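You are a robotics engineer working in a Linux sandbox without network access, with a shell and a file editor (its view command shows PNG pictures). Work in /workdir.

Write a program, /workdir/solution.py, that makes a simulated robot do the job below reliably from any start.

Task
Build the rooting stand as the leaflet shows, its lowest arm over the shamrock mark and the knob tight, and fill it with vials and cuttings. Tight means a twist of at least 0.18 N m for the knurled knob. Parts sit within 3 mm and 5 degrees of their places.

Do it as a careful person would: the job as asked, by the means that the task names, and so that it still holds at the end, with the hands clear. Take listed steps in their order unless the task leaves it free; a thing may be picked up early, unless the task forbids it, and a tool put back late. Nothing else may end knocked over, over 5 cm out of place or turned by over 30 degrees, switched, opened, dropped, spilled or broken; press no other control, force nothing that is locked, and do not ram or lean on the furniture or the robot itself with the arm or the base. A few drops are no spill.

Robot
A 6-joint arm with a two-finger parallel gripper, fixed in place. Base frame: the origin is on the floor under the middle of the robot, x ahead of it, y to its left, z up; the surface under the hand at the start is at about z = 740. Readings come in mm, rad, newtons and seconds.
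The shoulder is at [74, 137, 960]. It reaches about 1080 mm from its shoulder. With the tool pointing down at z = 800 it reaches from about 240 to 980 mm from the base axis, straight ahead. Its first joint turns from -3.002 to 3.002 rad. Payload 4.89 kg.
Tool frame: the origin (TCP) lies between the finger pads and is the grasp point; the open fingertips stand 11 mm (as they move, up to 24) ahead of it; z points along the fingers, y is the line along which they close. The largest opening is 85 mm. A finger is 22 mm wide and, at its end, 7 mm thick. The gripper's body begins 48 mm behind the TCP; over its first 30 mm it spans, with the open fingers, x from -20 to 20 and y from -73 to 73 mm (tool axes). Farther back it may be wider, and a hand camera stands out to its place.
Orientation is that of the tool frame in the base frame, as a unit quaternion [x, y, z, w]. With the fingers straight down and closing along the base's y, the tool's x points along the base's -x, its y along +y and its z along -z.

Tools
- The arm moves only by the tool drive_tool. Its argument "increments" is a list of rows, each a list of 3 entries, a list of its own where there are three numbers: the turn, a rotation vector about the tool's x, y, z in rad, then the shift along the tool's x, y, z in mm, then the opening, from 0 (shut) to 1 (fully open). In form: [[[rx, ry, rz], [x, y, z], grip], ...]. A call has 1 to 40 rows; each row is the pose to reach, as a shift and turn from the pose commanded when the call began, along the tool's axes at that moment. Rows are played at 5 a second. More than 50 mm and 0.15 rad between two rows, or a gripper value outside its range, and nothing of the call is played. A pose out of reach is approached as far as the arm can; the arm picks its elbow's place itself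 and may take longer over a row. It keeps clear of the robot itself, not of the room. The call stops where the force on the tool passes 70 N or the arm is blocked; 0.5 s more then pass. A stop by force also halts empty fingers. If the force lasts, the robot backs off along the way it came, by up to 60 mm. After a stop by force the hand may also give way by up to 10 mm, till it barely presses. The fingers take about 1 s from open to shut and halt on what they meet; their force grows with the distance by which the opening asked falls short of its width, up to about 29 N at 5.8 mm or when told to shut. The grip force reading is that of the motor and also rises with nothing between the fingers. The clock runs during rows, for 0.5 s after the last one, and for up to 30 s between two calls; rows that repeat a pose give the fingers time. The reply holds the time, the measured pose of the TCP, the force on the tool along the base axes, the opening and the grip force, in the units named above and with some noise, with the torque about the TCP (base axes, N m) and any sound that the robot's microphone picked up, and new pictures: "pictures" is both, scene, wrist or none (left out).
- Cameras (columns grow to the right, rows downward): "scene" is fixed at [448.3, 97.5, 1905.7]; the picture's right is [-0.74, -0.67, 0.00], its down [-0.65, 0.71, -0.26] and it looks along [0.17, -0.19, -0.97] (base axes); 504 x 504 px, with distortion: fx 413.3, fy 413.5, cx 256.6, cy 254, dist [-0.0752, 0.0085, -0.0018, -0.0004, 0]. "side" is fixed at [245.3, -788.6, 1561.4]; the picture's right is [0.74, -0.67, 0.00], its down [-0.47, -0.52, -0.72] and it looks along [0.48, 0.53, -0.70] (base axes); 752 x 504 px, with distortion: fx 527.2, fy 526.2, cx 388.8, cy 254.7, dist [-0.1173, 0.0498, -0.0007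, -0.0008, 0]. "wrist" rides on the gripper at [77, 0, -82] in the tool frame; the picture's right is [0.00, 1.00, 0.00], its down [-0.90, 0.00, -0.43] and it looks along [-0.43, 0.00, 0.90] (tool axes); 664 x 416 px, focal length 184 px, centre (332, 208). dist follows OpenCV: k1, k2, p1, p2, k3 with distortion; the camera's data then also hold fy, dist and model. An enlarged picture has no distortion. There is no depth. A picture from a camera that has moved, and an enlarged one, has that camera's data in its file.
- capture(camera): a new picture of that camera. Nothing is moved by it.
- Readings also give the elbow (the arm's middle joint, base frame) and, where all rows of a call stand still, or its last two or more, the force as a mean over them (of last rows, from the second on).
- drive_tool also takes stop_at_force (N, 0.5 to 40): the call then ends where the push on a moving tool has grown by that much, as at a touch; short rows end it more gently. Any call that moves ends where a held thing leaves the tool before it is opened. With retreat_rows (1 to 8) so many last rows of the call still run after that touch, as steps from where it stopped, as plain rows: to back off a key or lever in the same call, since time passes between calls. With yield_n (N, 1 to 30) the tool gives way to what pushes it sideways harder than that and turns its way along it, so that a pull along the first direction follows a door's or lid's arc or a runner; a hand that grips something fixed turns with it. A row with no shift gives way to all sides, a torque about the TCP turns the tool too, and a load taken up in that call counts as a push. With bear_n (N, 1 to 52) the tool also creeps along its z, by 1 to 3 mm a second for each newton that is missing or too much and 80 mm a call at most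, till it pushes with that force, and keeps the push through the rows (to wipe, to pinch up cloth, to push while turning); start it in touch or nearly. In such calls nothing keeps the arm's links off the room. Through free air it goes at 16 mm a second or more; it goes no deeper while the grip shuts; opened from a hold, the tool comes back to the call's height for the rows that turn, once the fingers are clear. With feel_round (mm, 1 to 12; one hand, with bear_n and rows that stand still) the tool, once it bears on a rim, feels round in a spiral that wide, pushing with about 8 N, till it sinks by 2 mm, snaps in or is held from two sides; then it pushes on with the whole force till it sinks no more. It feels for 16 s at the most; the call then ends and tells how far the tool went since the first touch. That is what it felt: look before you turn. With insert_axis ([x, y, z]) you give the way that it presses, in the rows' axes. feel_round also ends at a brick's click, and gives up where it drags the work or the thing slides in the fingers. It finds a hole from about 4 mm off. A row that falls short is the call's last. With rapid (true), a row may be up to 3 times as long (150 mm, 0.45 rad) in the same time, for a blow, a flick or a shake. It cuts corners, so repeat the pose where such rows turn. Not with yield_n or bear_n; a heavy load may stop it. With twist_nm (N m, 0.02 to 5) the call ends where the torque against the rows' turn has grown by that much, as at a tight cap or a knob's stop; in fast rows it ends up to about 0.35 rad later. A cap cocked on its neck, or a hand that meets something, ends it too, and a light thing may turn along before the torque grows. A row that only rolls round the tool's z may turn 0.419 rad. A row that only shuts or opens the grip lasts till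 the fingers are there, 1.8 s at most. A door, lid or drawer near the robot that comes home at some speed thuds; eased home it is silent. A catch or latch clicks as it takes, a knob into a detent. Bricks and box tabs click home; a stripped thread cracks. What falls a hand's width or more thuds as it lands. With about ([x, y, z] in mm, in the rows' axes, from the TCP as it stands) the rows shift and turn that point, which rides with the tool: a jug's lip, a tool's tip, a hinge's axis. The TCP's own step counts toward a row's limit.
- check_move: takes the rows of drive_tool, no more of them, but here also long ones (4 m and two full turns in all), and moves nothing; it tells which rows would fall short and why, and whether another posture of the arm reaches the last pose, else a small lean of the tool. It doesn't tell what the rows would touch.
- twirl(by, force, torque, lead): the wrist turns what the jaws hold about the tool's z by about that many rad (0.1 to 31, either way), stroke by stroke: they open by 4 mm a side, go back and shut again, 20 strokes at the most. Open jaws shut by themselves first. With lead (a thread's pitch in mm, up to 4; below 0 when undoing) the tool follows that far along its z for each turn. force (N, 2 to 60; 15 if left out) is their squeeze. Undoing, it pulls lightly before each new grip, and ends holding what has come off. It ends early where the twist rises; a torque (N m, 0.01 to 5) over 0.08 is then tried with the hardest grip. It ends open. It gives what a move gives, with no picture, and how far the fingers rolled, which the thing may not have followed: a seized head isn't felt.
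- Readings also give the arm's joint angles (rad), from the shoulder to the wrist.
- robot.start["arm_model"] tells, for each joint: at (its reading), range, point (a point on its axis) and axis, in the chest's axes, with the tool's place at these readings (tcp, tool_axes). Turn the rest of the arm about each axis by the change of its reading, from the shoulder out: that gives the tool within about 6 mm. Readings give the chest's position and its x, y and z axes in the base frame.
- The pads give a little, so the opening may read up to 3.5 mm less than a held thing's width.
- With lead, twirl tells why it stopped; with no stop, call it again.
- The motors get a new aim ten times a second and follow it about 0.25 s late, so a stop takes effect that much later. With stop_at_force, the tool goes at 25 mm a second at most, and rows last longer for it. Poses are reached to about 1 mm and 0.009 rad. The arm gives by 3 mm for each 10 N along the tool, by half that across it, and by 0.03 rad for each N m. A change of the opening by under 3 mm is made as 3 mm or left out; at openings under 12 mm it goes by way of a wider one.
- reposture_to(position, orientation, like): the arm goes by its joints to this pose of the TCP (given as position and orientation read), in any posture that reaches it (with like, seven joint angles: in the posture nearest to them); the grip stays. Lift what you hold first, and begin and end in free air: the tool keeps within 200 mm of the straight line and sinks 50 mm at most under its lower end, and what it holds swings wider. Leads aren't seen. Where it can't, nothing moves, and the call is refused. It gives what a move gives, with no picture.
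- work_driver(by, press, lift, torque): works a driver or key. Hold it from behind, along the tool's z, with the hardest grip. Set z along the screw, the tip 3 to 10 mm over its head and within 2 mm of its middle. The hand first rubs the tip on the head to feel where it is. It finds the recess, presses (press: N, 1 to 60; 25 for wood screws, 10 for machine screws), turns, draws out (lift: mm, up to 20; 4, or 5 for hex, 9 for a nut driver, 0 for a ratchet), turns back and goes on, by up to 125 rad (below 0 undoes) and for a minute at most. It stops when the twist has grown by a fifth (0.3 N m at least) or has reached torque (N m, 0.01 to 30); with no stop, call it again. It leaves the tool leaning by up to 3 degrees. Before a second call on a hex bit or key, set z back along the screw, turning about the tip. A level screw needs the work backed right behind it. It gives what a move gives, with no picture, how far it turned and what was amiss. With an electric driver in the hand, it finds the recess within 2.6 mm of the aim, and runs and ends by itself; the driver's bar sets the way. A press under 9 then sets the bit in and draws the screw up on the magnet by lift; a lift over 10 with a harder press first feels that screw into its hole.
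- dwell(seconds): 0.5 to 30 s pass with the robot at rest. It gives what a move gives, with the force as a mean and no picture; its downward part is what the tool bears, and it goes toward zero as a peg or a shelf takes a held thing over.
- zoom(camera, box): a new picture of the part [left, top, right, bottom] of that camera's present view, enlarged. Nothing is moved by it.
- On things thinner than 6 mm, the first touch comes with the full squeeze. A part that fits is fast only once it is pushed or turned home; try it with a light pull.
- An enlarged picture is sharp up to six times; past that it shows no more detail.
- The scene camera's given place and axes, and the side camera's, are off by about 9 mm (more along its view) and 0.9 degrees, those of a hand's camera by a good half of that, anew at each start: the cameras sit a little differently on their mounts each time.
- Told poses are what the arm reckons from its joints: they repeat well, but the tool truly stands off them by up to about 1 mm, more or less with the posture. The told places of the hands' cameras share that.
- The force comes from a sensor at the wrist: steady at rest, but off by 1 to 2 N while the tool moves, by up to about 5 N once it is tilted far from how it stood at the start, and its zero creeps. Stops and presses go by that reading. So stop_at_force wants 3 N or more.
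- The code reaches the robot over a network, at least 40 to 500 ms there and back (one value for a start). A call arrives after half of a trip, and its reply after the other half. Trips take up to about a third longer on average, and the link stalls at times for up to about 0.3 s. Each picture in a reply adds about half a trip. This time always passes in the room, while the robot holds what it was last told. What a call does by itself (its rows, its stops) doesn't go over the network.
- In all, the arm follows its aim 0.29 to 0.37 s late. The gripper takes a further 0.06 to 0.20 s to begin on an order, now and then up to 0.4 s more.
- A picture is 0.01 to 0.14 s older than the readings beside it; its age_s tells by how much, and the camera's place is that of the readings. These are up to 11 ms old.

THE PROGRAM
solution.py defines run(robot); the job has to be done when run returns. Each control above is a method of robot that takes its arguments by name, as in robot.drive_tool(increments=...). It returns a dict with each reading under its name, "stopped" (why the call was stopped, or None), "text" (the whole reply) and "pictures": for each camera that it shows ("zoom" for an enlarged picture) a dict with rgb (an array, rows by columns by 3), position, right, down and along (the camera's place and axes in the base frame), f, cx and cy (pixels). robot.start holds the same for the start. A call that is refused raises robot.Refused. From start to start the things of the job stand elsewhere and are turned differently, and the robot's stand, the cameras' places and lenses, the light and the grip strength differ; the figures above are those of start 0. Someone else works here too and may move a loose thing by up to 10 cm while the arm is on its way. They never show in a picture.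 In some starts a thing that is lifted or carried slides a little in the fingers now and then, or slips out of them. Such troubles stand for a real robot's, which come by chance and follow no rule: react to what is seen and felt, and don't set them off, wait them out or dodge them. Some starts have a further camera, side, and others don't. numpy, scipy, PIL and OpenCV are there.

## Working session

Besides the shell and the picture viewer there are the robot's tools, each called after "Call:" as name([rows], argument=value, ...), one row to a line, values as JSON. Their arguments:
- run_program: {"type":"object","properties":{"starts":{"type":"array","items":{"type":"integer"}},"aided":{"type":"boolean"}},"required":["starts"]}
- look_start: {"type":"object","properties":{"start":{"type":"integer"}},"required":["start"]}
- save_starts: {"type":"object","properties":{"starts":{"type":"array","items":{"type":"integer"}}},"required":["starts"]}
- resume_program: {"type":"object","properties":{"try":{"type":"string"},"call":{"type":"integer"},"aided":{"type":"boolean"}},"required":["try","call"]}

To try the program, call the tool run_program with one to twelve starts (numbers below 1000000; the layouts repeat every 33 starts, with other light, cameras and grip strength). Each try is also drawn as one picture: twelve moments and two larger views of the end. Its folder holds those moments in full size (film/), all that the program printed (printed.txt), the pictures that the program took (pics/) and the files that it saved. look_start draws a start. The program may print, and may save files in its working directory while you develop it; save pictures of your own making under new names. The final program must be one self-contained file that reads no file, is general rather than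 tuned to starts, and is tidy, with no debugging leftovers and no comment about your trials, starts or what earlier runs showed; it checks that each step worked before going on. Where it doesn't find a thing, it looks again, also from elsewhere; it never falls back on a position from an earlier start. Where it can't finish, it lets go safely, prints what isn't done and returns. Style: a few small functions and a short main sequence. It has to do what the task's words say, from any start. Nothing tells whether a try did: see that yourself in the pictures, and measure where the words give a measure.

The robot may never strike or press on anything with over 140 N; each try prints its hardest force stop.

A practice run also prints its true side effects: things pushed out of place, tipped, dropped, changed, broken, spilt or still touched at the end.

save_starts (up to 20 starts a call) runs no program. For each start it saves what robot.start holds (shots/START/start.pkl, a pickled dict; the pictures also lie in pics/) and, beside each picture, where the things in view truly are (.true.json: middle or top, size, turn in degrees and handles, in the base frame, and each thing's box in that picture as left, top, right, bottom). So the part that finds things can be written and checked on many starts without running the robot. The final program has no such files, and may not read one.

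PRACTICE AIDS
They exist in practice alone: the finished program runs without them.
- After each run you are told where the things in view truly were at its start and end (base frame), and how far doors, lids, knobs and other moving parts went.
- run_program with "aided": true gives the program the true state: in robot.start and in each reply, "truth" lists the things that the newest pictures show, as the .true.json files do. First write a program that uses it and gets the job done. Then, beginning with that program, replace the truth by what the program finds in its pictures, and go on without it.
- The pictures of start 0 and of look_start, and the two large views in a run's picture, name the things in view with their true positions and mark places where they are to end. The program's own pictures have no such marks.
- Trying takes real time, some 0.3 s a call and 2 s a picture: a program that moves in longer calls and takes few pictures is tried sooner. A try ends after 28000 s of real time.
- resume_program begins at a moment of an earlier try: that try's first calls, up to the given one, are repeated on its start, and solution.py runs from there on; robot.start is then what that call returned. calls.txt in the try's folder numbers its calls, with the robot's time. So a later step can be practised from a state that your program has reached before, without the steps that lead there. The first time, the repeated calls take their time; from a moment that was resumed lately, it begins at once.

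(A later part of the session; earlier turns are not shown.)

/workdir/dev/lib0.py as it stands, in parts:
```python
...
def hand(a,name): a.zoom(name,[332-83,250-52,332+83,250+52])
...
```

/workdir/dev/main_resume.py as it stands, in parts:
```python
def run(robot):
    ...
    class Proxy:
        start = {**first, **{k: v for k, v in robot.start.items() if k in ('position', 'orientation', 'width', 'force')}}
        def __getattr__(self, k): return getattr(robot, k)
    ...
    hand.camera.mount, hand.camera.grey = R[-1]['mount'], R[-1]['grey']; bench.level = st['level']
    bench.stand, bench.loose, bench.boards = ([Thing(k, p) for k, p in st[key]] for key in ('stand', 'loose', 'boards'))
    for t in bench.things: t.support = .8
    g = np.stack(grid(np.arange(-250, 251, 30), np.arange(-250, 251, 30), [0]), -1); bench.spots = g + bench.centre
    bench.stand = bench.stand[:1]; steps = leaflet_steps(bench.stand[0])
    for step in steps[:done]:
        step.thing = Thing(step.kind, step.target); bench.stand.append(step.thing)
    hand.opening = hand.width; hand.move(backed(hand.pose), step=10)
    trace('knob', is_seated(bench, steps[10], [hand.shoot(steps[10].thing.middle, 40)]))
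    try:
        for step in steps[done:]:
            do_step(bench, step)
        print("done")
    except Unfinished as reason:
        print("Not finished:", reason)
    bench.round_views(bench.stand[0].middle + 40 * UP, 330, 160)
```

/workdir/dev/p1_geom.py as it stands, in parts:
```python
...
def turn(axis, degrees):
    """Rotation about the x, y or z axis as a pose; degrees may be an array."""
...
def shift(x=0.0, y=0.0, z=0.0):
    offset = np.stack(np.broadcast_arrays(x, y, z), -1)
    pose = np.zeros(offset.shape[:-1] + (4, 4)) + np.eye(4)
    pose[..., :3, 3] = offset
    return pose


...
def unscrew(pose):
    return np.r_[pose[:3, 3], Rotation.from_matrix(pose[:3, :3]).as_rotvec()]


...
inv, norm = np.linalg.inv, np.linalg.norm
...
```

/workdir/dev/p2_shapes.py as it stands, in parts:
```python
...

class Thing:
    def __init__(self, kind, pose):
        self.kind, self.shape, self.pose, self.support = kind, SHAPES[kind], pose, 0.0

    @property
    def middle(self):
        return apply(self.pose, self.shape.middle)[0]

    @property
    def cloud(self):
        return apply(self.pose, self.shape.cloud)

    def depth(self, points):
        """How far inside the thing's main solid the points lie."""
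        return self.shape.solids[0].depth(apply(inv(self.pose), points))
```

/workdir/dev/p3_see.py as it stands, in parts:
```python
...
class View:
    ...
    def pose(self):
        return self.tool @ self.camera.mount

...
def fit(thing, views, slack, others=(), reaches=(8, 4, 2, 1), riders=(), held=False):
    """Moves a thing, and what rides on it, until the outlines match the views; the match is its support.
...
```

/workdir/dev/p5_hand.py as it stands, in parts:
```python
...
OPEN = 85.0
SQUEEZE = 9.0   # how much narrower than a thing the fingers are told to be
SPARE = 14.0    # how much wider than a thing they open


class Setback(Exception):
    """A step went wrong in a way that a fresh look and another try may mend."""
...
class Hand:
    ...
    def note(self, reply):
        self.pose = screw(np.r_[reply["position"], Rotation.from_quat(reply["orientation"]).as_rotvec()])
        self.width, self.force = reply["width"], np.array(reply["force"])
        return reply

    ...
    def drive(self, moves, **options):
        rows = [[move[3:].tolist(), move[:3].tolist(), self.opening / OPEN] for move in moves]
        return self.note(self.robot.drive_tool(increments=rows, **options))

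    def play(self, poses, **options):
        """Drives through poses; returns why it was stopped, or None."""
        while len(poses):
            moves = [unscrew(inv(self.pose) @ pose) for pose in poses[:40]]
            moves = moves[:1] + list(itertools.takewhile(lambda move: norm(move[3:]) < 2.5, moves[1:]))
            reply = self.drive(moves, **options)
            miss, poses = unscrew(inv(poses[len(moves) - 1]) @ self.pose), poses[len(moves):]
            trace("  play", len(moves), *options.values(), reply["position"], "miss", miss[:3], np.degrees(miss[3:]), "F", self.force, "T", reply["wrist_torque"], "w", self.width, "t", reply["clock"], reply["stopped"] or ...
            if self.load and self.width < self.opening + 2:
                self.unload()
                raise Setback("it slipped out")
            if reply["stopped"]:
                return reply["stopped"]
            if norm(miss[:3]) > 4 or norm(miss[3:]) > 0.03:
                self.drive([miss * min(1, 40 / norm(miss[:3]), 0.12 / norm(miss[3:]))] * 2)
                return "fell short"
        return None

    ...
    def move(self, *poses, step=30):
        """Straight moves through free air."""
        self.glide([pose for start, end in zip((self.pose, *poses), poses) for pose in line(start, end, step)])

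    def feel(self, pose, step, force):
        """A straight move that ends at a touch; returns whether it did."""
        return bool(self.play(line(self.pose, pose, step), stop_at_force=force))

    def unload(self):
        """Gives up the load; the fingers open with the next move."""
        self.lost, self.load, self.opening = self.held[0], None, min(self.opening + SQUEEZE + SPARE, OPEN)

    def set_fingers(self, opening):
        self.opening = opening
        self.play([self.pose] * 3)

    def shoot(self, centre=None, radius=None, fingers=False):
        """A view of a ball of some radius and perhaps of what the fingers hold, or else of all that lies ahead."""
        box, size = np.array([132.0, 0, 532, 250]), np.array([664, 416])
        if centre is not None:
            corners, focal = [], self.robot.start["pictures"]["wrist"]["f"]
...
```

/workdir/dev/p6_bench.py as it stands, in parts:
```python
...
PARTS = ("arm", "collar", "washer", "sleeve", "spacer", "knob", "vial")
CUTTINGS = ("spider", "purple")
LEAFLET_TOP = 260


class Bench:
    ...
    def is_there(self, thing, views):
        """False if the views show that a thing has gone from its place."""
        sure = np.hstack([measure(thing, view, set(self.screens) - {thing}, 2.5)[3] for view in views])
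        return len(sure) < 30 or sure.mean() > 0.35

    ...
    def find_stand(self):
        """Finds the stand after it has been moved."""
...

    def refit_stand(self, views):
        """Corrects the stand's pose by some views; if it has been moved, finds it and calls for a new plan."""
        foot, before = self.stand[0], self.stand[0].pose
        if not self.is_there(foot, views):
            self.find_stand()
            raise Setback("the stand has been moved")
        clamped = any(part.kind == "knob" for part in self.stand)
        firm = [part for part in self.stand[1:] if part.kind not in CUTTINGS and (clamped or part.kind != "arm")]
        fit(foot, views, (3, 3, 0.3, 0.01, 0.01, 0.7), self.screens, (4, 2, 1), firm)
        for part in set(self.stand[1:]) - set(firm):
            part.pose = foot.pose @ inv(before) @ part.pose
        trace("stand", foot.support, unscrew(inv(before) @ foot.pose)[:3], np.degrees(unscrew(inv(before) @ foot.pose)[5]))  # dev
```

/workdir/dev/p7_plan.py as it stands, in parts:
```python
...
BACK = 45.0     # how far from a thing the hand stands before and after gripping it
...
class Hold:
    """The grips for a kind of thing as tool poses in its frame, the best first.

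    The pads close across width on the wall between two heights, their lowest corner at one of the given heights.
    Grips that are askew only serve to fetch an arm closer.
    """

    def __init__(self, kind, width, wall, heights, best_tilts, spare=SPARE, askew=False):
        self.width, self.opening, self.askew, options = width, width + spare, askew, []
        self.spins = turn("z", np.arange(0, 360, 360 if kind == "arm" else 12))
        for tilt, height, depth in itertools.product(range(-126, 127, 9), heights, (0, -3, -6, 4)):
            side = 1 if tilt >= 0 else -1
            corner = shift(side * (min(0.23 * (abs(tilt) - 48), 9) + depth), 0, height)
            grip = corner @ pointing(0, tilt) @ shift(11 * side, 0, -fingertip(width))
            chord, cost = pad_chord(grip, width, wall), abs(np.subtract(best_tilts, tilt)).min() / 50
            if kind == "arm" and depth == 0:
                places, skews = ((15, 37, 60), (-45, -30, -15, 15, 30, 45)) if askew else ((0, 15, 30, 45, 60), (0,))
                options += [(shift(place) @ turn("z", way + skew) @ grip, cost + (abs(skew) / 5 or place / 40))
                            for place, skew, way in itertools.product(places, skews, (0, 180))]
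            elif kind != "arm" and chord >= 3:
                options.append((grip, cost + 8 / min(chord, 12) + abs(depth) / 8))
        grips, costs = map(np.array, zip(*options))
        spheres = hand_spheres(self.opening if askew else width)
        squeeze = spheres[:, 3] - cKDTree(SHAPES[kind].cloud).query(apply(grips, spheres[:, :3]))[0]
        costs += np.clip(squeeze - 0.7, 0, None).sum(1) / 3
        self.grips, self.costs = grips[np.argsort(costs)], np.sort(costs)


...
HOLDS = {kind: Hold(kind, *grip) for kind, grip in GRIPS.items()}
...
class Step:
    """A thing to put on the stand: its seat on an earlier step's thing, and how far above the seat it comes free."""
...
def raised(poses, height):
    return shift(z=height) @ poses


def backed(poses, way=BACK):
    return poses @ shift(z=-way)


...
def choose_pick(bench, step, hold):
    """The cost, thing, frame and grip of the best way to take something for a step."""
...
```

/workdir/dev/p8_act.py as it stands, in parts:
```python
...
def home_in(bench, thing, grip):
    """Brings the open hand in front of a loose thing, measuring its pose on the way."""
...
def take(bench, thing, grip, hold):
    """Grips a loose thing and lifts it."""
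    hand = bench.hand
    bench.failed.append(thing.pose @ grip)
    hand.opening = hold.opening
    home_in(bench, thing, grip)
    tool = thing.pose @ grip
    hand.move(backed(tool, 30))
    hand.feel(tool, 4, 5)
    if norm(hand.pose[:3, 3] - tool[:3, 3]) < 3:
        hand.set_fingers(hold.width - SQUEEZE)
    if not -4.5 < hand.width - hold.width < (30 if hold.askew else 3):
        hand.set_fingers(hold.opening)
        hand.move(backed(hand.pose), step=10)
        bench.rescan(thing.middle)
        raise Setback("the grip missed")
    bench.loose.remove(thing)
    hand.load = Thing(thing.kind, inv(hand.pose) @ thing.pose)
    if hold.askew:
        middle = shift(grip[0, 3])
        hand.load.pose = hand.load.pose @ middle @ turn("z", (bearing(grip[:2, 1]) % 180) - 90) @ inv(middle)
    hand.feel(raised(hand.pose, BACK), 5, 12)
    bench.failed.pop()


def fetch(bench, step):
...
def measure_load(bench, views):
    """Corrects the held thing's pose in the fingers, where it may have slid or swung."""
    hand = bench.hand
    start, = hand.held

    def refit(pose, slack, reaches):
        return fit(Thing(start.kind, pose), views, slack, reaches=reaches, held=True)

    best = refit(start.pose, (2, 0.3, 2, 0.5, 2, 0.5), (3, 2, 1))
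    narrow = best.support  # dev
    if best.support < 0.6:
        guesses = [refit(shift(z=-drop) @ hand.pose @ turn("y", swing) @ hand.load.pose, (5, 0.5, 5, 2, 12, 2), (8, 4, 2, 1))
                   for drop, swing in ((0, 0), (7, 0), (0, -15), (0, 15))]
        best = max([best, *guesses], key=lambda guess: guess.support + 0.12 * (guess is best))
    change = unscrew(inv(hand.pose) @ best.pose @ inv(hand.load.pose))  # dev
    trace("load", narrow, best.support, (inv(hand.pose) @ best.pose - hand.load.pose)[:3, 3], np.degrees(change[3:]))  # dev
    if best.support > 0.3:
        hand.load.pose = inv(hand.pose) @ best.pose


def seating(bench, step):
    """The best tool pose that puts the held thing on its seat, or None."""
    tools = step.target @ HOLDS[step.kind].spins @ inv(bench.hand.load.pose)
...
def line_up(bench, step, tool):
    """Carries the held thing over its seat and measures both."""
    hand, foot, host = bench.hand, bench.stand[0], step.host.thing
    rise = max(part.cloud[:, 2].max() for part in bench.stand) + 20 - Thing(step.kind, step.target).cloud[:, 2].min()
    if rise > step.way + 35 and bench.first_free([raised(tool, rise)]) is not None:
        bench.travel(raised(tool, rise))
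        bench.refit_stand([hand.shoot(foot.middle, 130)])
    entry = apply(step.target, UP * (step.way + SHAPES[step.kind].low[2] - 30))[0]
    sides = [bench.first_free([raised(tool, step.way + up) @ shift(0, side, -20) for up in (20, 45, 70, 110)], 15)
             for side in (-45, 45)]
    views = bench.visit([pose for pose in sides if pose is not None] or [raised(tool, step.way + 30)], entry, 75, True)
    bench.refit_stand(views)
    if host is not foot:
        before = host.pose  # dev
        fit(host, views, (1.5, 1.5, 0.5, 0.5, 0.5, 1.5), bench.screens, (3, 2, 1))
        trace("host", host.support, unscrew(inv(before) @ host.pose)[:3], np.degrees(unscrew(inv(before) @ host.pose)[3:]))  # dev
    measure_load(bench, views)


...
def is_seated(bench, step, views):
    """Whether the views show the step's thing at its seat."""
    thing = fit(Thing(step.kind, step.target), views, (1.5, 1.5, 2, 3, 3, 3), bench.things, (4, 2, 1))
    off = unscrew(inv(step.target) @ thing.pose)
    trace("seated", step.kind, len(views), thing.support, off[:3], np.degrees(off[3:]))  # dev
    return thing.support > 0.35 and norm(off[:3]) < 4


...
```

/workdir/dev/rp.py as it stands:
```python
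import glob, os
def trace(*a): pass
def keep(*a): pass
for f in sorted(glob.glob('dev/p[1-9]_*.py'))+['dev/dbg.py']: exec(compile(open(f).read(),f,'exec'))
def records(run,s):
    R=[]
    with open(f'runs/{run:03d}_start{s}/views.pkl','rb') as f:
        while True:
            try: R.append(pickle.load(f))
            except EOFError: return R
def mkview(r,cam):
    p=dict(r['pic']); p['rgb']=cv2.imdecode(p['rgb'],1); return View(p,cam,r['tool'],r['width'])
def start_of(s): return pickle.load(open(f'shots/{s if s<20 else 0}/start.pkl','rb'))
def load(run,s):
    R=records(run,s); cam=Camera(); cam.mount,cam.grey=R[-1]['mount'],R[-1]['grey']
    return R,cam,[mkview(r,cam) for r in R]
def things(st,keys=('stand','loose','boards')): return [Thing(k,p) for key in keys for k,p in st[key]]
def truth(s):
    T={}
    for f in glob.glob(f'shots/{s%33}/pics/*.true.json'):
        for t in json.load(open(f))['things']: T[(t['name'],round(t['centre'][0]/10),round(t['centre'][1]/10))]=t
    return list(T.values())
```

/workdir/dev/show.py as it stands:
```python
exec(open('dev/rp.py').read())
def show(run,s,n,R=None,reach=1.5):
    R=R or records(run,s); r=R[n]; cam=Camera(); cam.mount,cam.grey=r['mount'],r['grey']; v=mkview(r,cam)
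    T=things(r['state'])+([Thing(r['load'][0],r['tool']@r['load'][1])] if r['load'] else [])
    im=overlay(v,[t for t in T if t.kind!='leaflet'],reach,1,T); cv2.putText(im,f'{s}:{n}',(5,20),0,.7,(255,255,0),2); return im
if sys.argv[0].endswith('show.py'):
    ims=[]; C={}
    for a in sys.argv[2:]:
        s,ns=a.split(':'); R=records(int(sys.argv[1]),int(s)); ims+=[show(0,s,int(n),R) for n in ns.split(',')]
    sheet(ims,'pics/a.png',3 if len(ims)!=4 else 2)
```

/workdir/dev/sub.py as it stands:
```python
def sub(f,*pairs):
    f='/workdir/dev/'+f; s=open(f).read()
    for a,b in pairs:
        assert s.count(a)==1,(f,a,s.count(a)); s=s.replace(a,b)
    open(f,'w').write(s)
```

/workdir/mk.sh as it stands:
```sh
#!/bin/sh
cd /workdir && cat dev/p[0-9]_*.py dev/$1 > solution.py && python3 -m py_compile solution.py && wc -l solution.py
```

```bash
cd /workdir && grep -A0 "w 1[0-9]\.\|w 2[0-9]\." runs/014_start7/trace.txt | tail -9 | cut -c1-200; python3 dev/show.py 14 7:25,26,27,32,33,0
```

```text
1395   play 3 [556.30 189.50 766.70] miss [-0.32, 0.42, -1.16] [-0.05, -0.1, 0.01] F [0.2, 0.7, 2.6] T [-0.19 0.07 -0.05] w 19.90 t 1116.20  
--
1427   play 3 [892.30 252.90 768.20] miss [0.13, 0.14, -0.68] [-0.42, 0.13, -0.17] F [-0.8, -0.9, 3.9] T [0.12 -0.07 -0.03] w 19.60 t 1156.70  
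--
1486   play 3 [875.80 257.40 772.10] miss [-0.27, -0.06, -0.07] [0.13, -0.05, -0.08] F [0.7, 1.2, 0.2] T [-0.16 0.10 -0.05] w 19.90 t 1232.70  
--
1546   play 3 [554.60 178.80 772.20] miss [0.02, 0.09, -0.18] [-0.07, 0.12, 0.18] F [1.0, 0.5, 1.1] T [-0.08 0.11 0.04] w 19.60 t 1311.20  
--
1578   play 3 [555.40 183.00 772.30] miss [0.0, -0.03, -0.09] [0.0, -0.0, -0.0] F [0.7, -0.3, 0.3] T [0.04 0.07 -0.03] w 19.60 t 1352.50  
```

View /workdir/pics/a.png

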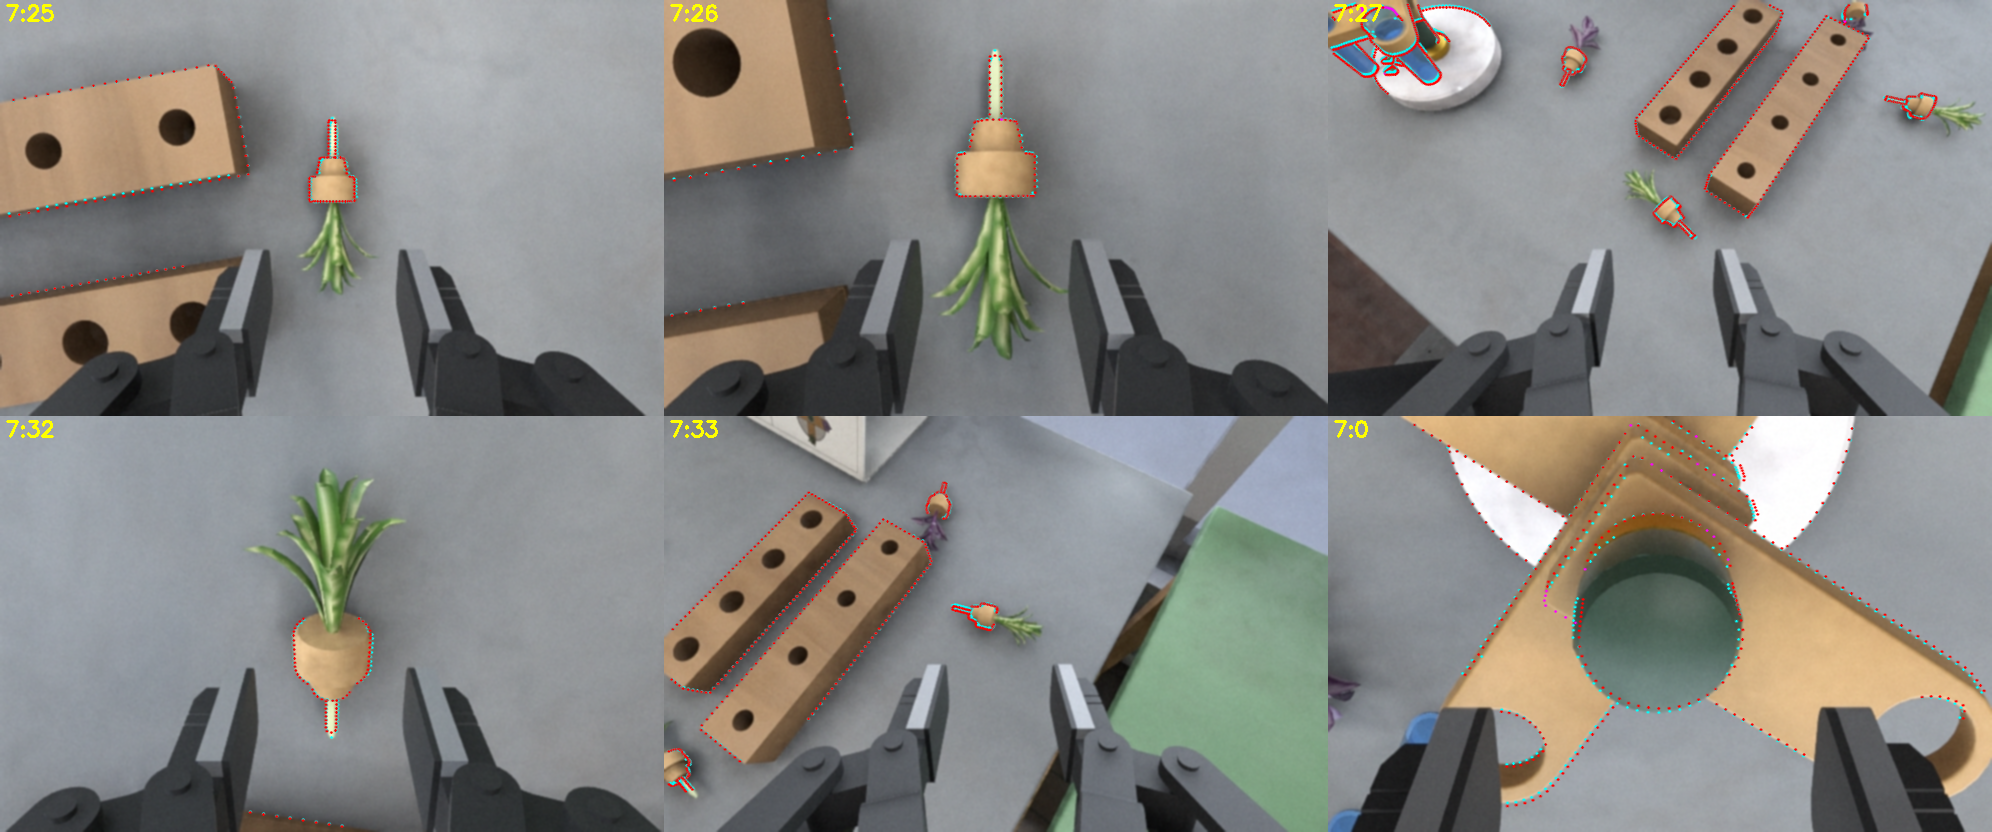

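```bash
cd /workdir && python3 - <<'E'
s=open('dev/main_resume.py').read()
s=s[:s.index("    trace('knob'")]
open('dev/resume_head.py','w').write(s)
open('dev/main_exp.py','w').write(s+'''    for kind, least in (('spider', 24), ('purple', 23), ('spider', 22), ('purple', 21)):
        step = Step(kind, steps[2], shift(75, 0, 24), 33)
        _, thing, frame, grip = choose_pick(bench, step, HOLDS[kind]); thing.pose = frame
        hand.opening = 40; home_in(bench, thing, grip); tool = thing.pose @ grip
        hand.move(backed(tool, 30)); hand.feel(tool, 4, 5)
        for w in range(27, least - 1, -1):
            hand.opening = 40; hand.drive([np.zeros(6)] * 2)
            hand.opening = w; r = hand.drive([np.zeros(6)] * 4)
            print(kind, w, r['width'], r['finger_force'], r['force'], r.get('sound'))
        rel = inv(hand.pose) @ thing.pose
        hand.feel(raised(hand.pose, 45), 5, 12); r = hand.drive([np.zeros(6)] * 2)
        t = Thing(kind, hand.pose @ rel); v = hand.shoot(t.middle, 50); fit(t, [v], (2, .5, 2, 1, 5, 1), held=True)
        print('lifted', kind, thing.middle.round(), r['width'], r['finger_force'], round(t.support, 2), unscrew(inv(rel) @ inv(hand.pose) @ t.pose).round(2))
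        hand.feel(raised(hand.pose, -45), 3, 3); hand.set_fingers(40); hand.move(backed(hand.pose), step=10)
        thing.support = 0
''')
E
./mk.sh main_exp.py
```

```text
1445 solution.py
```

Call:
resume_program(try="013_start7", call=285)

```text
start 7: the program ran to its end; ended at 1025 s after 94 calls; force stops 0; side effects: none; picture: runs/015_start7/film.png
truly, at the start (base frame, mm): marble foot middle [310.0, 432.0, 838.0], turned -74.0 degrees; foot collar middle [473.0, 651.0, 746.0], turned 151.0 degrees; long sleeve middle [73.0, 591.0, 760.0], turned 179.0 degrees; oak arm middle [40.0, 729.0, 746.0], turned 137.0 degrees; spacer ring middle [528.0, 612.0, 748.0], turned -177.0 degrees; oak arm middle [213.0, 684.0, 746.0], turned -8.0 degrees; spacer ring middle [333.0, 882.0, 748.0], turned 75.0 degrees; oak arm middle [371.0, 786.0, 746.0], turned -61.0 degrees; spacer ring middle [327.0, 650.0, 748.0], turned -101.0 degrees; oak arm middle [189.0, 926.0, 746.0], turned -92.0 degrees; top washer middle [385.0, 570.0, 744.0], turned -106.0 degrees; blue vial middle [481.0, 487.0, 776.0], turned -49.0 degrees; spider plantlet middle [890.0, 257.0, 753.0], turned -126.0 degrees; blue vial middle [473.0, 210.0, 776.0], turned -106.0 degrees; purple cutting middle [484.0, 408.0, 757.0], turned 160.0 degrees; blue vial middle [548.0, 501.0, 776.0], turned 149.0 degrees
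truly, at the end (base frame, mm): marble foot middle [310.0, 432.0, 838.0], turned -74.0 degrees; foot collar middle [310.0, 433.0, 772.0], turned -88.0 degrees; long sleeve middle [311.0, 433.0, 798.0], turned 154.0 degrees; oak arm middle [321.0, 397.0, 852.0], turned -74.0 degrees; spacer ring middle [310.0, 432.0, 894.0], turned -166.0 degrees; oak arm middle [274.0, 422.0, 824.0], turned -164.0 degrees; oak arm middle [346.0, 443.0, 880.0], turned 16.0 degrees; spacer ring middle [311.0, 433.0, 866.0], turned 10.0 degrees; oak arm middle [300.0, 468.0, 908.0], turned 106.0 degrees; top washer middle [311.0, 433.0, 918.0], turned 163.0 degrees; blue vial middle [481.0, 487.0, 776.0], turned -49.0 degrees; spider plantlet middle [891.0, 256.0, 753.0], turned -126.0 degrees; blue vial middle [473.0, 210.0, 776.0], turned -106.0 degrees; purple cutting middle [484.0, 409.0, 757.0], turned 160.0 degrees; blue vial middle [548.0, 501.0, 776.0], turned 149.0 degrees; spider plantlet middle [556.0, 189.0, 757.0], turned -158.0 degrees
spider 27 27.2 0.1 [0.5, 0.8, 0.5] None
spider 26 26.3 0.6 [0.1, 0.8, 0.2] None
spider 25 25.5 0.1 [-0.1, 0.7, 0.6] None
spider 24 24.4 1.2 [-0.1, 0.4, 0.5] None
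lifted spider [890. 256. 754.] 24.4 1.5 0.85 [ 0.67 -0.02 -0.27  0.    0.01 -0.  ]
purple 27 26.9 0.1 [-0.2, 0.1, 0.3] None
purple 26 26.3 0.8 [-0.3, 0.7, 0.2] None
purple 25 25.2 0.7 [-0.3, 0.5, 1.5] None
purple 24 24.9 1.5 [-0.6, 0.1, 1.3] None
purple 23 26.3 1.3 [-0.2, 0.4, 0.5] None
lifted purple [485. 408. 753.] 24.1 1.1 0.85 [ 1.24 -0.5   0.38 -0.01 -0.   -0.  ]
spider 27 27.7 0.0 [-0.1, -0.4, 1.1] None
spider 26 26.0 0.3 [0.0, -0.3, 1.3] None
spider 25 25.2 0.6 [0.0, -0.2, 1.5] None
spider 24 29.7 0.9 [-0.1, -0.1, 1.0] None
spider 23 24.1 2.6 [-0.2, -0.3, 1.6] None
spider 22 24.4 4.2 [-0.7, -0.7, 3.7] None
lifted spider [557. 190. 753.] 22.7 1.7 0.78 [ 0.42  0.14 -0.01  0.    0.    0.  ]
purple 27 27.7 0.0 [0.5, -0.8, 0.7] None
purple 26 26.3 0.0 [0.3, -0.6, 0.9] None
purple 25 24.9 0.7 [0.2, -0.8, 1.0] None
purple 24 24.4 1.0 [0.1, -0.4, 0.7] None
purple 23 23.2 2.6 [0.7, -0.8, 0.5] None
purple 22 22.7 2.7 [0.1, -0.7, 0.8] None
purple 21 22.1 4.3 [0.0, -0.9, 0.9] None
lifted purple [850. 403. 759.] 22.1 4.0 0.72 [-2.02  0.84  0.89  0.02  0.07 -0.  ]
```

```bash
cd /workdir && python3 - <<'E'
exec(open('dev/sub.py').read())
sub('p5_hand.py',
("SQUEEZE = 9.0   # how much narrower than a thing the fingers are told to be\nSPARE = 14.0    # how much wider than a thing they open\n",
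 "SPARE = 14.0    # how much wider than a thing the fingers open\n"),
('''        self.width, self.force = reply["width"], np.array(reply["force"])
''','''        self.width, self.squeeze, self.force = reply["width"], reply["finger_force"], np.array(reply["force"])
'''),
('''            if self.load and self.width < self.opening + 2:
''','''            if self.load and ("left the tool" in str(reply["stopped"])
                              or self.load.kind not in CUTTINGS and self.width < self.opening + 2):
'''),
('''"w", self.width, "t"''','''"w", self.width, self.squeeze, "t"'''),
("min(self.opening + SQUEEZE + SPARE, OPEN)","min(self.opening + 9 + SPARE, OPEN)"),
('''        self.opening = opening
        self.play([self.pose] * 3)
''','''        self.opening = opening
        for _ in range(3):
            before = self.width
            self.play([self.pose] * 3)
            if abs(self.width - before) < 1:
                break
'''))
sub('p6_bench.py',('CUTTINGS = ("spider", "purple")\n',''),
('''    def refit_stand(self, views):
        """Corrects the stand's pose by some views; if it has been moved, finds it and calls for a new plan."""
        foot, before = self.stand[0], self.stand[0].pose
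        if not self.is_there(foot, views):
            self.find_stand()
            raise Setback("the stand has been moved")
''','''    def check_stand(self, views):
        """If the views show that the stand has been moved, finds it and calls for a new plan."""
        if not self.is_there(self.stand[0], views):
            self.find_stand()
            raise Setback("the stand has been moved")

    def refit_stand(self, views):
        """Corrects the stand's pose; arms droop until the knob clamps them, so they tell nothing before."""
        foot, before = self.stand[0], self.stand[0].pose
'''))
sub('p2_shapes.py',('''

class Thing:''','''CUTTINGS = ("spider", "purple")


class Thing:'''))
sub('p7_plan.py',("        self.spins = turn(\"z\", np.arange(0, 360, 360 if kind == \"arm\" else 12))\n",
"        self.shut = width - (4 if kind in CUTTINGS else 9)\n        self.spins = turn(\"z\", np.arange(0, 360, 360 if kind == \"arm\" else 12))\n"),
("    Grips that are askew only","    A cutting's soft plug is only just squeezed. Grips that are askew only"))
sub('p8_act.py',("hand.set_fingers(hold.width - SQUEEZE)","hand.set_fingers(hold.shut)"),
("    if not -4.5 < hand.width - hold.width < (30 if hold.askew else 3):","    if not -5 < hand.width - hold.width < (30 if hold.askew else 3):"),
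('''    hand.feel(raised(hand.pose, BACK), 5, 12)
    bench.failed.pop()
''','''    hand.feel(raised(hand.pose, BACK), 5, 12)
    measure_load(bench, [hand.shoot(hand.pose[:3, 3], 30, True)])
    bench.failed.pop()
'''),
('''    if best.support > 0.3:
        hand.load.pose = inv(hand.pose) @ best.pose
''','''    if best.support > 0.3:
        hand.load.pose = inv(hand.pose) @ best.pose
    elif hand.squeeze < 1:
        hand.unload()
        raise Setback("the fingers are empty")
'''),
("        bench.refit_stand([hand.shoot(foot.middle, 130)])\n","        bench.check_stand([hand.shoot(foot.middle, 130)])\n"),
("    bench.refit_stand(views)\n","    bench.check_stand(views)\n    bench.refit_stand(views)\n"))
s=open('dev/main_resume.py').read().replace("'width', 'force')","'width', 'force', 'finger_force')").replace("    trace('knob', is_seated(bench, steps[10], [hand.shoot(steps[10].thing.middle, 40)]))\n","")
open('dev/main_resume.py','w').write(s)
E
./mk.sh main_resume.py
```

```text
1450 solution.py
```

Call:
resume_program(try="013_start7", call=285)

```text
start 7: the program ran to its end; ended at 1262 s after 197 calls; force stops 0; side effects: rs cutting3 broken; picture: runs/016_start7/film.png
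truly, at the start (base frame, mm): marble foot middle [310.0, 432.0, 838.0], turned -74.0 degrees; foot collar middle [473.0, 651.0, 746.0], turned 151.0 degrees; long sleeve middle [73.0, 591.0, 760.0], turned 179.0 degrees; oak arm middle [40.0, 729.0, 746.0], turned 137.0 degrees; spacer ring middle [528.0, 612.0, 748.0], turned -177.0 degrees; oak arm middle [213.0, 684.0, 746.0], turned -8.0 degrees; spacer ring middle [333.0, 882.0, 748.0], turned 75.0 degrees; oak arm middle [371.0, 786.0, 746.0], turned -61.0 degrees; spacer ring middle [327.0, 650.0, 748.0], turned -101.0 degrees; oak arm middle [189.0, 926.0, 746.0], turned -92.0 degrees; top washer middle [385.0, 570.0, 744.0], turned -106.0 degrees; blue vial middle [481.0, 487.0, 776.0], turned -49.0 degrees; spider plantlet middle [890.0, 257.0, 753.0], turned -126.0 degrees; blue vial middle [473.0, 210.0, 776.0], turned -106.0 degrees; purple cutting middle [484.0, 408.0, 757.0], turned 160.0 degrees; blue vial middle [548.0, 501.0, 776.0], turned 149.0 degrees
truly, at the end (base frame, mm): marble foot middle [310.0, 432.0, 838.0], turned -74.0 degrees; foot collar middle [310.0, 433.0, 772.0], turned -88.0 degrees; long sleeve middle [311.0, 433.0, 798.0], turned 154.0 degrees; oak arm middle [321.0, 397.0, 852.0], turned -74.0 degrees; spacer ring middle [310.0, 432.0, 894.0], turned -166.0 degrees; oak arm middle [274.0, 422.0, 824.0], turned -164.0 degrees; oak arm middle [346.0, 443.0, 880.0], turned 16.0 degrees; spacer ring middle [311.0, 433.0, 866.0], turned 10.0 degrees; oak arm middle [300.0, 468.0, 908.0], turned 106.0 degrees; top washer middle [311.0, 433.0, 918.0], turned 163.0 degrees; blue vial middle [239.0, 411.0, 806.0], turned -102.0 degrees; spider plantlet middle [384.0, 453.0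, 914.0], turned 159.0 degrees; blue vial middle [383.0, 454.0, 862.0], turned -95.0 degrees; purple cutting middle [288.0, 507.0, 942.0], turned 85.0 degrees; blue vial middle [289.0, 505.0, 890.0], turned 154.0 degrees; spider plantlet middle [238.0, 413.0, 858.0], turned -45.0 degrees
done
```

```bash
cd /workdir && awk '/STEP 15 spider 0/,0' runs/016_start7/trace.txt | grep -v "view \|  play" | cut -c1-200; awk '/STEP 15 spider 0/,0' runs/016_start7/trace.txt | awk '/STEP/{print} /play/{for(i=1;i<=NF;i++) if($i=="w") printf "%s/%s ", $(i+1), $(i+2)} END{print ""}'; grep -c view runs/016_start7/trace.txt
```

```text
 329 STEP 15 spider 0
 329 choice spider [557.0, 191.0, 755.0] cost 2.02 grip 1.07 place 0.85 tilt -63 at [13.0, 0.0, 23.0]
 335 homing 0.94 0.94 [-0.66, -0.54, -0.61] []
 337 homing 0.91 0.90 [-0.78, -0.55, 1.67] []
 350 load 0.68 0.68 [-1.09, -0.31, 0.33] [0.16, -0.36, -0.31]
 369 stand 0.74 [-0.76, 1.62, 0.99] 0.03
 369 host 0.76 [0.61, -0.57, 0.18] [0.04, 0.09, 0.02]
 369 load 0.76 0.76 [0.3, -0.21, 0.25] [0.11, -0.06, -0.21]
 391 slid [-1.06, 0.13, -1.45] [0.1, -0.5, 0.3]
 405 seated spider 1 0.86 [0.46, -0.35, 0.85] [-0.95, -0.12, 0.08]
 405 STEP 16 purple 0
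 405 choice purple [850.0, 403.0, 756.0] cost 1.00 grip 0.86 place 0.12 tilt -72 at [14.0, 0.0, 20.0]
 411 homing 0.92 0.93 [0.09, 0.8, 2.57] []
 413 homing 0.90 0.87 [-0.32, 0.77, 2.71] []
 424 load 0.56 0.79 [-3.06, 0.58, 5.86] [-0.52, 2.05, 1.73]
 443 stand 0.72 [1.44, -4.92, 0.71] 0.04
 443 host 0.53 [0.15, 0.09, 0.13] [-0.03, 0.0, -0.0]
 443 load 0.71 0.71 [-0.26, -0.06, 0.17] [0.03, -0.08, -0.1]
 465 slid [0.22, -0.81, -0.89] [0.1, -0.4, -0.3]
 478 seated purple 1 0.73 [0.18, -0.08, 0.35] [-0.0, -0.48, -0.01]
 478 STEP 17 spider 0
 478 choice spider [891.0, 256.0, 755.0] cost 1.06 grip 0.88 place 0.16 tilt 81 at [-14.0, 0.0, 17.0]
 481 homing 0.93 0.93 [-0.92, 0.17, 0.04] []
 483 homing 0.92 0.90 [-0.72, -0.05, 0.61] []
 493 load 0.67 0.67 [1.03, 0.28, 0.94] [-0.05, -0.1, -0.3]
 506 stand 0.65 [-0.34, 3.91, -0.05] 0.36
 506 host 0.00 [0.0, 0.0, 0.0] [0.0, 0.0, -0.0]
 506 load 0.70 0.70 [0.19, 0.36, 0.23] [-0.08, 0.15, -0.44]
 520 slid [0.36, -0.07, -0.96] [0.3, -0.4, -0.2]
 528 seated spider 1 0.84 [0.83, 0.62, -1.03] [0.51, -0.45, -0.1]
 528 STEP 18 purple 0
 528 choice purple [485.0, 409.0, 753.0] cost 1.32 grip 0.88 place 0.28 tilt 81 at [-14.0, 0.0, 17.0]
 534 homing 0.95 0.96 [-0.68, -1.38, 0.15] []
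 536 homing 0.94 0.91 [-0.51, -1.07, 1.0] []
 545 load 0.82 0.82 [0.41, -0.28, 0.31] [0.05, -0.62, 0.36]
 565 stand 0.68 [0.16, -0.28, 0.07] -0.06
 565 host 0.00 [0.0, -0.0, 0.0] [-0.0, 0.0, -0.0]
 565 load 0.71 0.71 [0.1, -0.08, 0.16] [0.01, -0.4, 0.1]
 584 slid [-0.07, -0.08, -1.09] [-0.1, -0.3, 0.7]
 597 seated purple 1 0.35 [-0.38, 0.54, 1.02] [0.05, 0.33, 0.04]
 329 STEP 15 spider 0
40.00/0.00 40.00/0.10 40.00/0.00 40.00/0.00 40.00/0.00 24.10/4.40 22.70/1.80 22.70/1.80 22.70/2.00 22.70/1.60 22.70/2.00 22.70/1.90 22.70/1.60 22.70/1.60 22.70/1.90 44.80/0.10 44.80/0.10 44.80/0.20  405 STEP 16 purple 0
39.50/0.00 39.50/0.20 39.50/0.00 39.50/0.10 28.30/0.10 22.70/1.50 22.40/1.10 22.40/1.10 22.40/0.90 22.40/0.80 22.40/0.70 22.40/0.60 22.40/1.10 22.70/0.90 45.60/0.00 45.60/0.20 45.60/0.00  478 STEP 17 spider 0
40.30/0.20 40.30/0.00 40.30/0.00 40.30/0.10 22.40/23.30 23.20/2.50 23.20/1.60 23.20/2.30 23.20/2.20 23.20/2.20 23.20/2.40 23.20/2.20 44.80/0.00 44.80/0.10 44.80/0.10  528 STEP 18 purple 0
39.50/0.00 39.50/0.10 39.50/0.00 39.50/0.10 39.50/0.10 22.70/3.30 22.70/3.40 22.70/2.40 22.70/2.50 22.70/2.90 22.70/3.20 22.70/3.00 22.70/2.80 22.70/2.60 45.10/0.10 45.10/0.10 45.10/0.10 45.10/0.10 45.10/0.10 45.10/0.10 45.10/0.10 45.10/0.10 45.10/0.00 45.10/0.00 
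62
```

View /workdir/runs/016_start7/film.png

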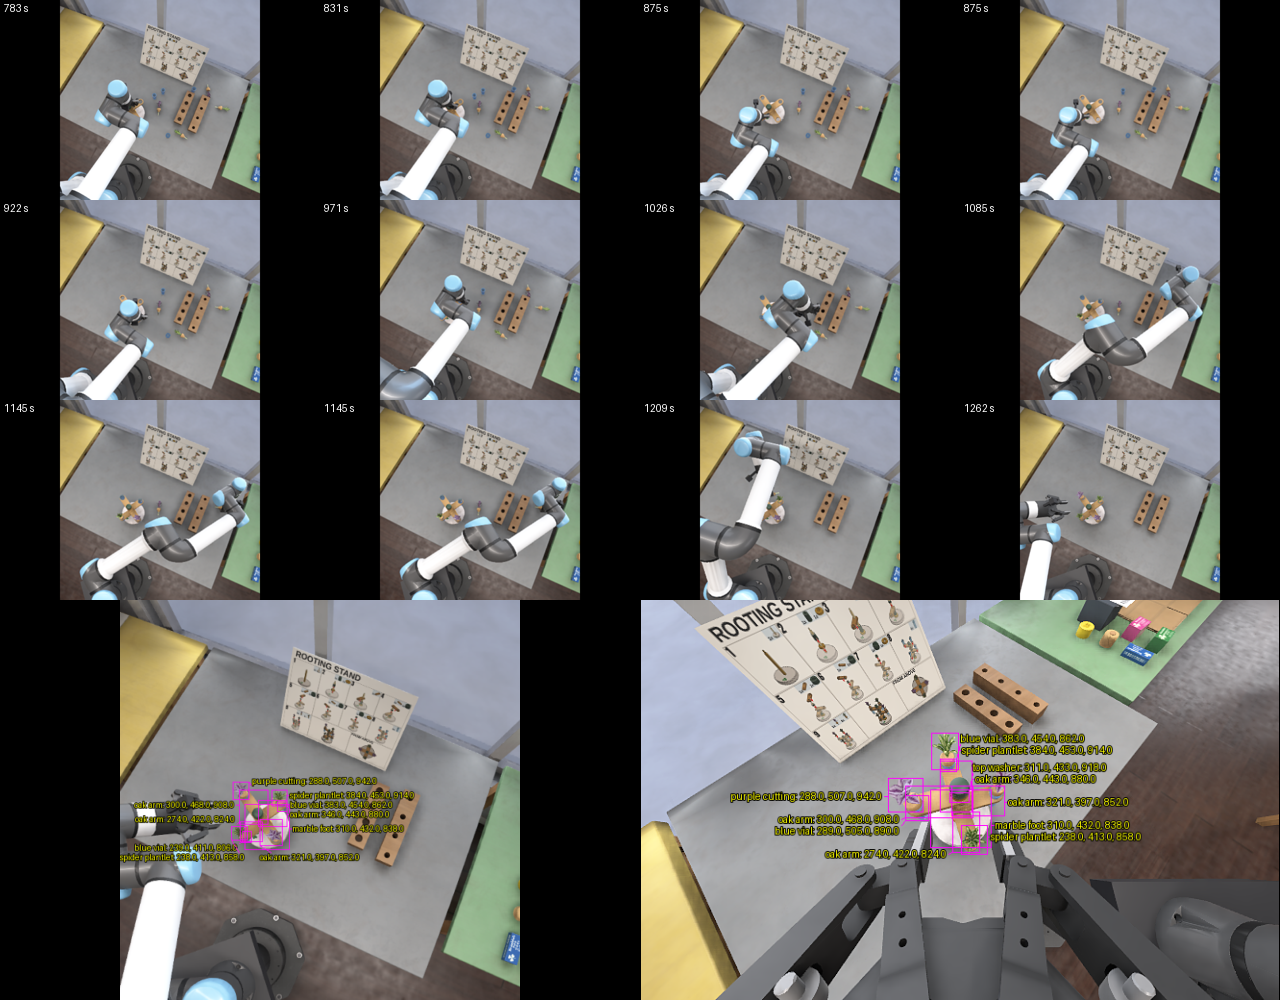

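```bash
cd /workdir && awk '/STEP 16 purple 0/,/STEP 17/' runs/016_start7/trace.txt | cut -c1-215 | grep "view\|play"; python3 dev/show.py 16 7:36,37,38,39,40,41,46,47,55
```

```text
 410   play 34 [847.60 395.40 894.50] miss [1.27, -0.1, -0.29] [-0.16, 0.08, -0.26] F [0.4, 0.3, 0.6] T [-0.05 0.06 0.02] w 39.50 0.00 t 1085.10  
 411 view 35
 412   play 6 [845.90 394.00 816.10] miss [-0.34, -0.8, 0.17] [0.02, -0.12, -0.14] F [0.0, 0.2, 0.4] T [-0.04 -0.02 0.01] w 39.50 0.20 t 1087.90  
 413 view 36
 414   play 3 [847.30 397.90 801.30] miss [-0.58, 0.15, 0.63] [0.27, 0.12, 0.31] F [0.5, 0.2, 1.2] T [-0.06 0.07 0.03] w 39.50 0.00 t 1090.00  
 415   play 8 5 [850.50 403.00 773.20] miss [0.24, 0.8, -0.66] [-0.19, 0.22, 0.11] F [-0.1, -0.2, 0.2] T [0.03 -0.04 0.02] w 39.50 0.10 t 1092.60  
 418   play 3 [850.50 403.00 773.30] miss [0.02, 0.0, -0.1] [-0.02, -0.57, -0.01] F [0.3, 0.8, 0.4] T [-0.13 0.03 0.01] w 28.30 0.10 t 1095.20  
 419   play 3 [850.50 403.10 773.30] miss [0.09, -0.04, 0.02] [0.0, -0.0, -0.0] F [0.1, 0.6, 0.4] T [-0.10 0.00 0.01] w 22.70 1.50 t 1096.00 stopped in row 1: the held thing left the tool; the commanded pose is now 
 420   play 3 [850.50 403.10 773.30] miss [0.0, 0.0, 0.0] [0.0, -0.0, -0.0] F [0.3, 0.8, 0.4] T [-0.11 0.03 0.01] w 22.40 1.10 t 1097.60  
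 423   play 9 12 [850.20 403.20 818.60] miss [0.04, -0.31, -0.3] [0.0, 0.0, -0.0] F [0.5, 0.0, -0.3] T [0.00 0.06 0.01] w 22.40 1.10 t 1100.40  
 424 view 37
 430   play 21 [549.50 340.30 963.80] miss [-0.65, 0.16, 0.43] [0.1, -0.13, 0.02] F [0.5, -0.6, 1.3] T [-0.03 -0.06 -0.02] w 22.40 0.90 t 1106.20  
 434   play 16 [343.30 339.20 1015.30] miss [-0.06, 0.08, -0.3] [-0.02, -0.19, -0.08] F [1.3, -0.4, 1.8] T [-0.19 -0.08 0.14] w 22.40 0.80 t 1110.40  
 435 view 38
 438   play 6 [391.50 343.90 947.20] miss [-0.08, 0.35, -0.05] [0.06, 0.23, 0.16] F [0.5, -1.0, 1.6] T [-0.15 -0.11 0.00] w 22.40 0.70 t 1113.20  
 438 view 39
 441   play 6 [313.10 300.50 944.70] miss [-0.12, -0.01, -0.56] [-0.2, -0.26, -0.06] F [0.8, -0.5, 1.3] T [-0.14 -0.07 0.07] w 22.40 0.60 t 1115.90  
 442 view 40
 446   play 6 [340.70 343.50 942.70] miss [0.27, 0.08, 0.1] [0.13, -0.21, 0.07] F [1.0, -0.7, 1.8] T [-0.19 -0.12 0.06] w 22.40 1.10 t 1119.30  
 465   play 27 5 [341.00 342.70 887.10] miss [-1.33, 0.15, -1.23] [-0.02, 0.38, 0.08] F [1.1, -1.1, 1.5] T [-0.08 -0.01 0.11] w 22.70 0.90 t 1125.90 stopped in row 27: the force on the tool changed by as much as was
 474   play 3 [341.00 342.80 887.10] miss [-0.02, -0.05, 0.08] [-0.0, 0.0, 0.0] F [1.5, -0.8, 1.2] T [-0.11 -0.04 0.12] w 45.60 0.00 t 1127.90  
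 475   play 3 [341.00 342.80 887.10] miss [0.0, -0.0, 0.0] [-0.0, 0.0, 0.0] F [1.4, -0.4, 0.9] T [-0.09 -0.03 0.13] w 45.60 0.20 t 1129.40  
 477   play 7 [361.40 304.80 899.50] miss [0.14, 0.03, 0.12] [-0.0, 0.0, 0.0] F [0.7, -0.4, 1.1] T [-0.11 -0.06 0.06] w 45.60 0.00 t 1131.80  
 478 view 41
```

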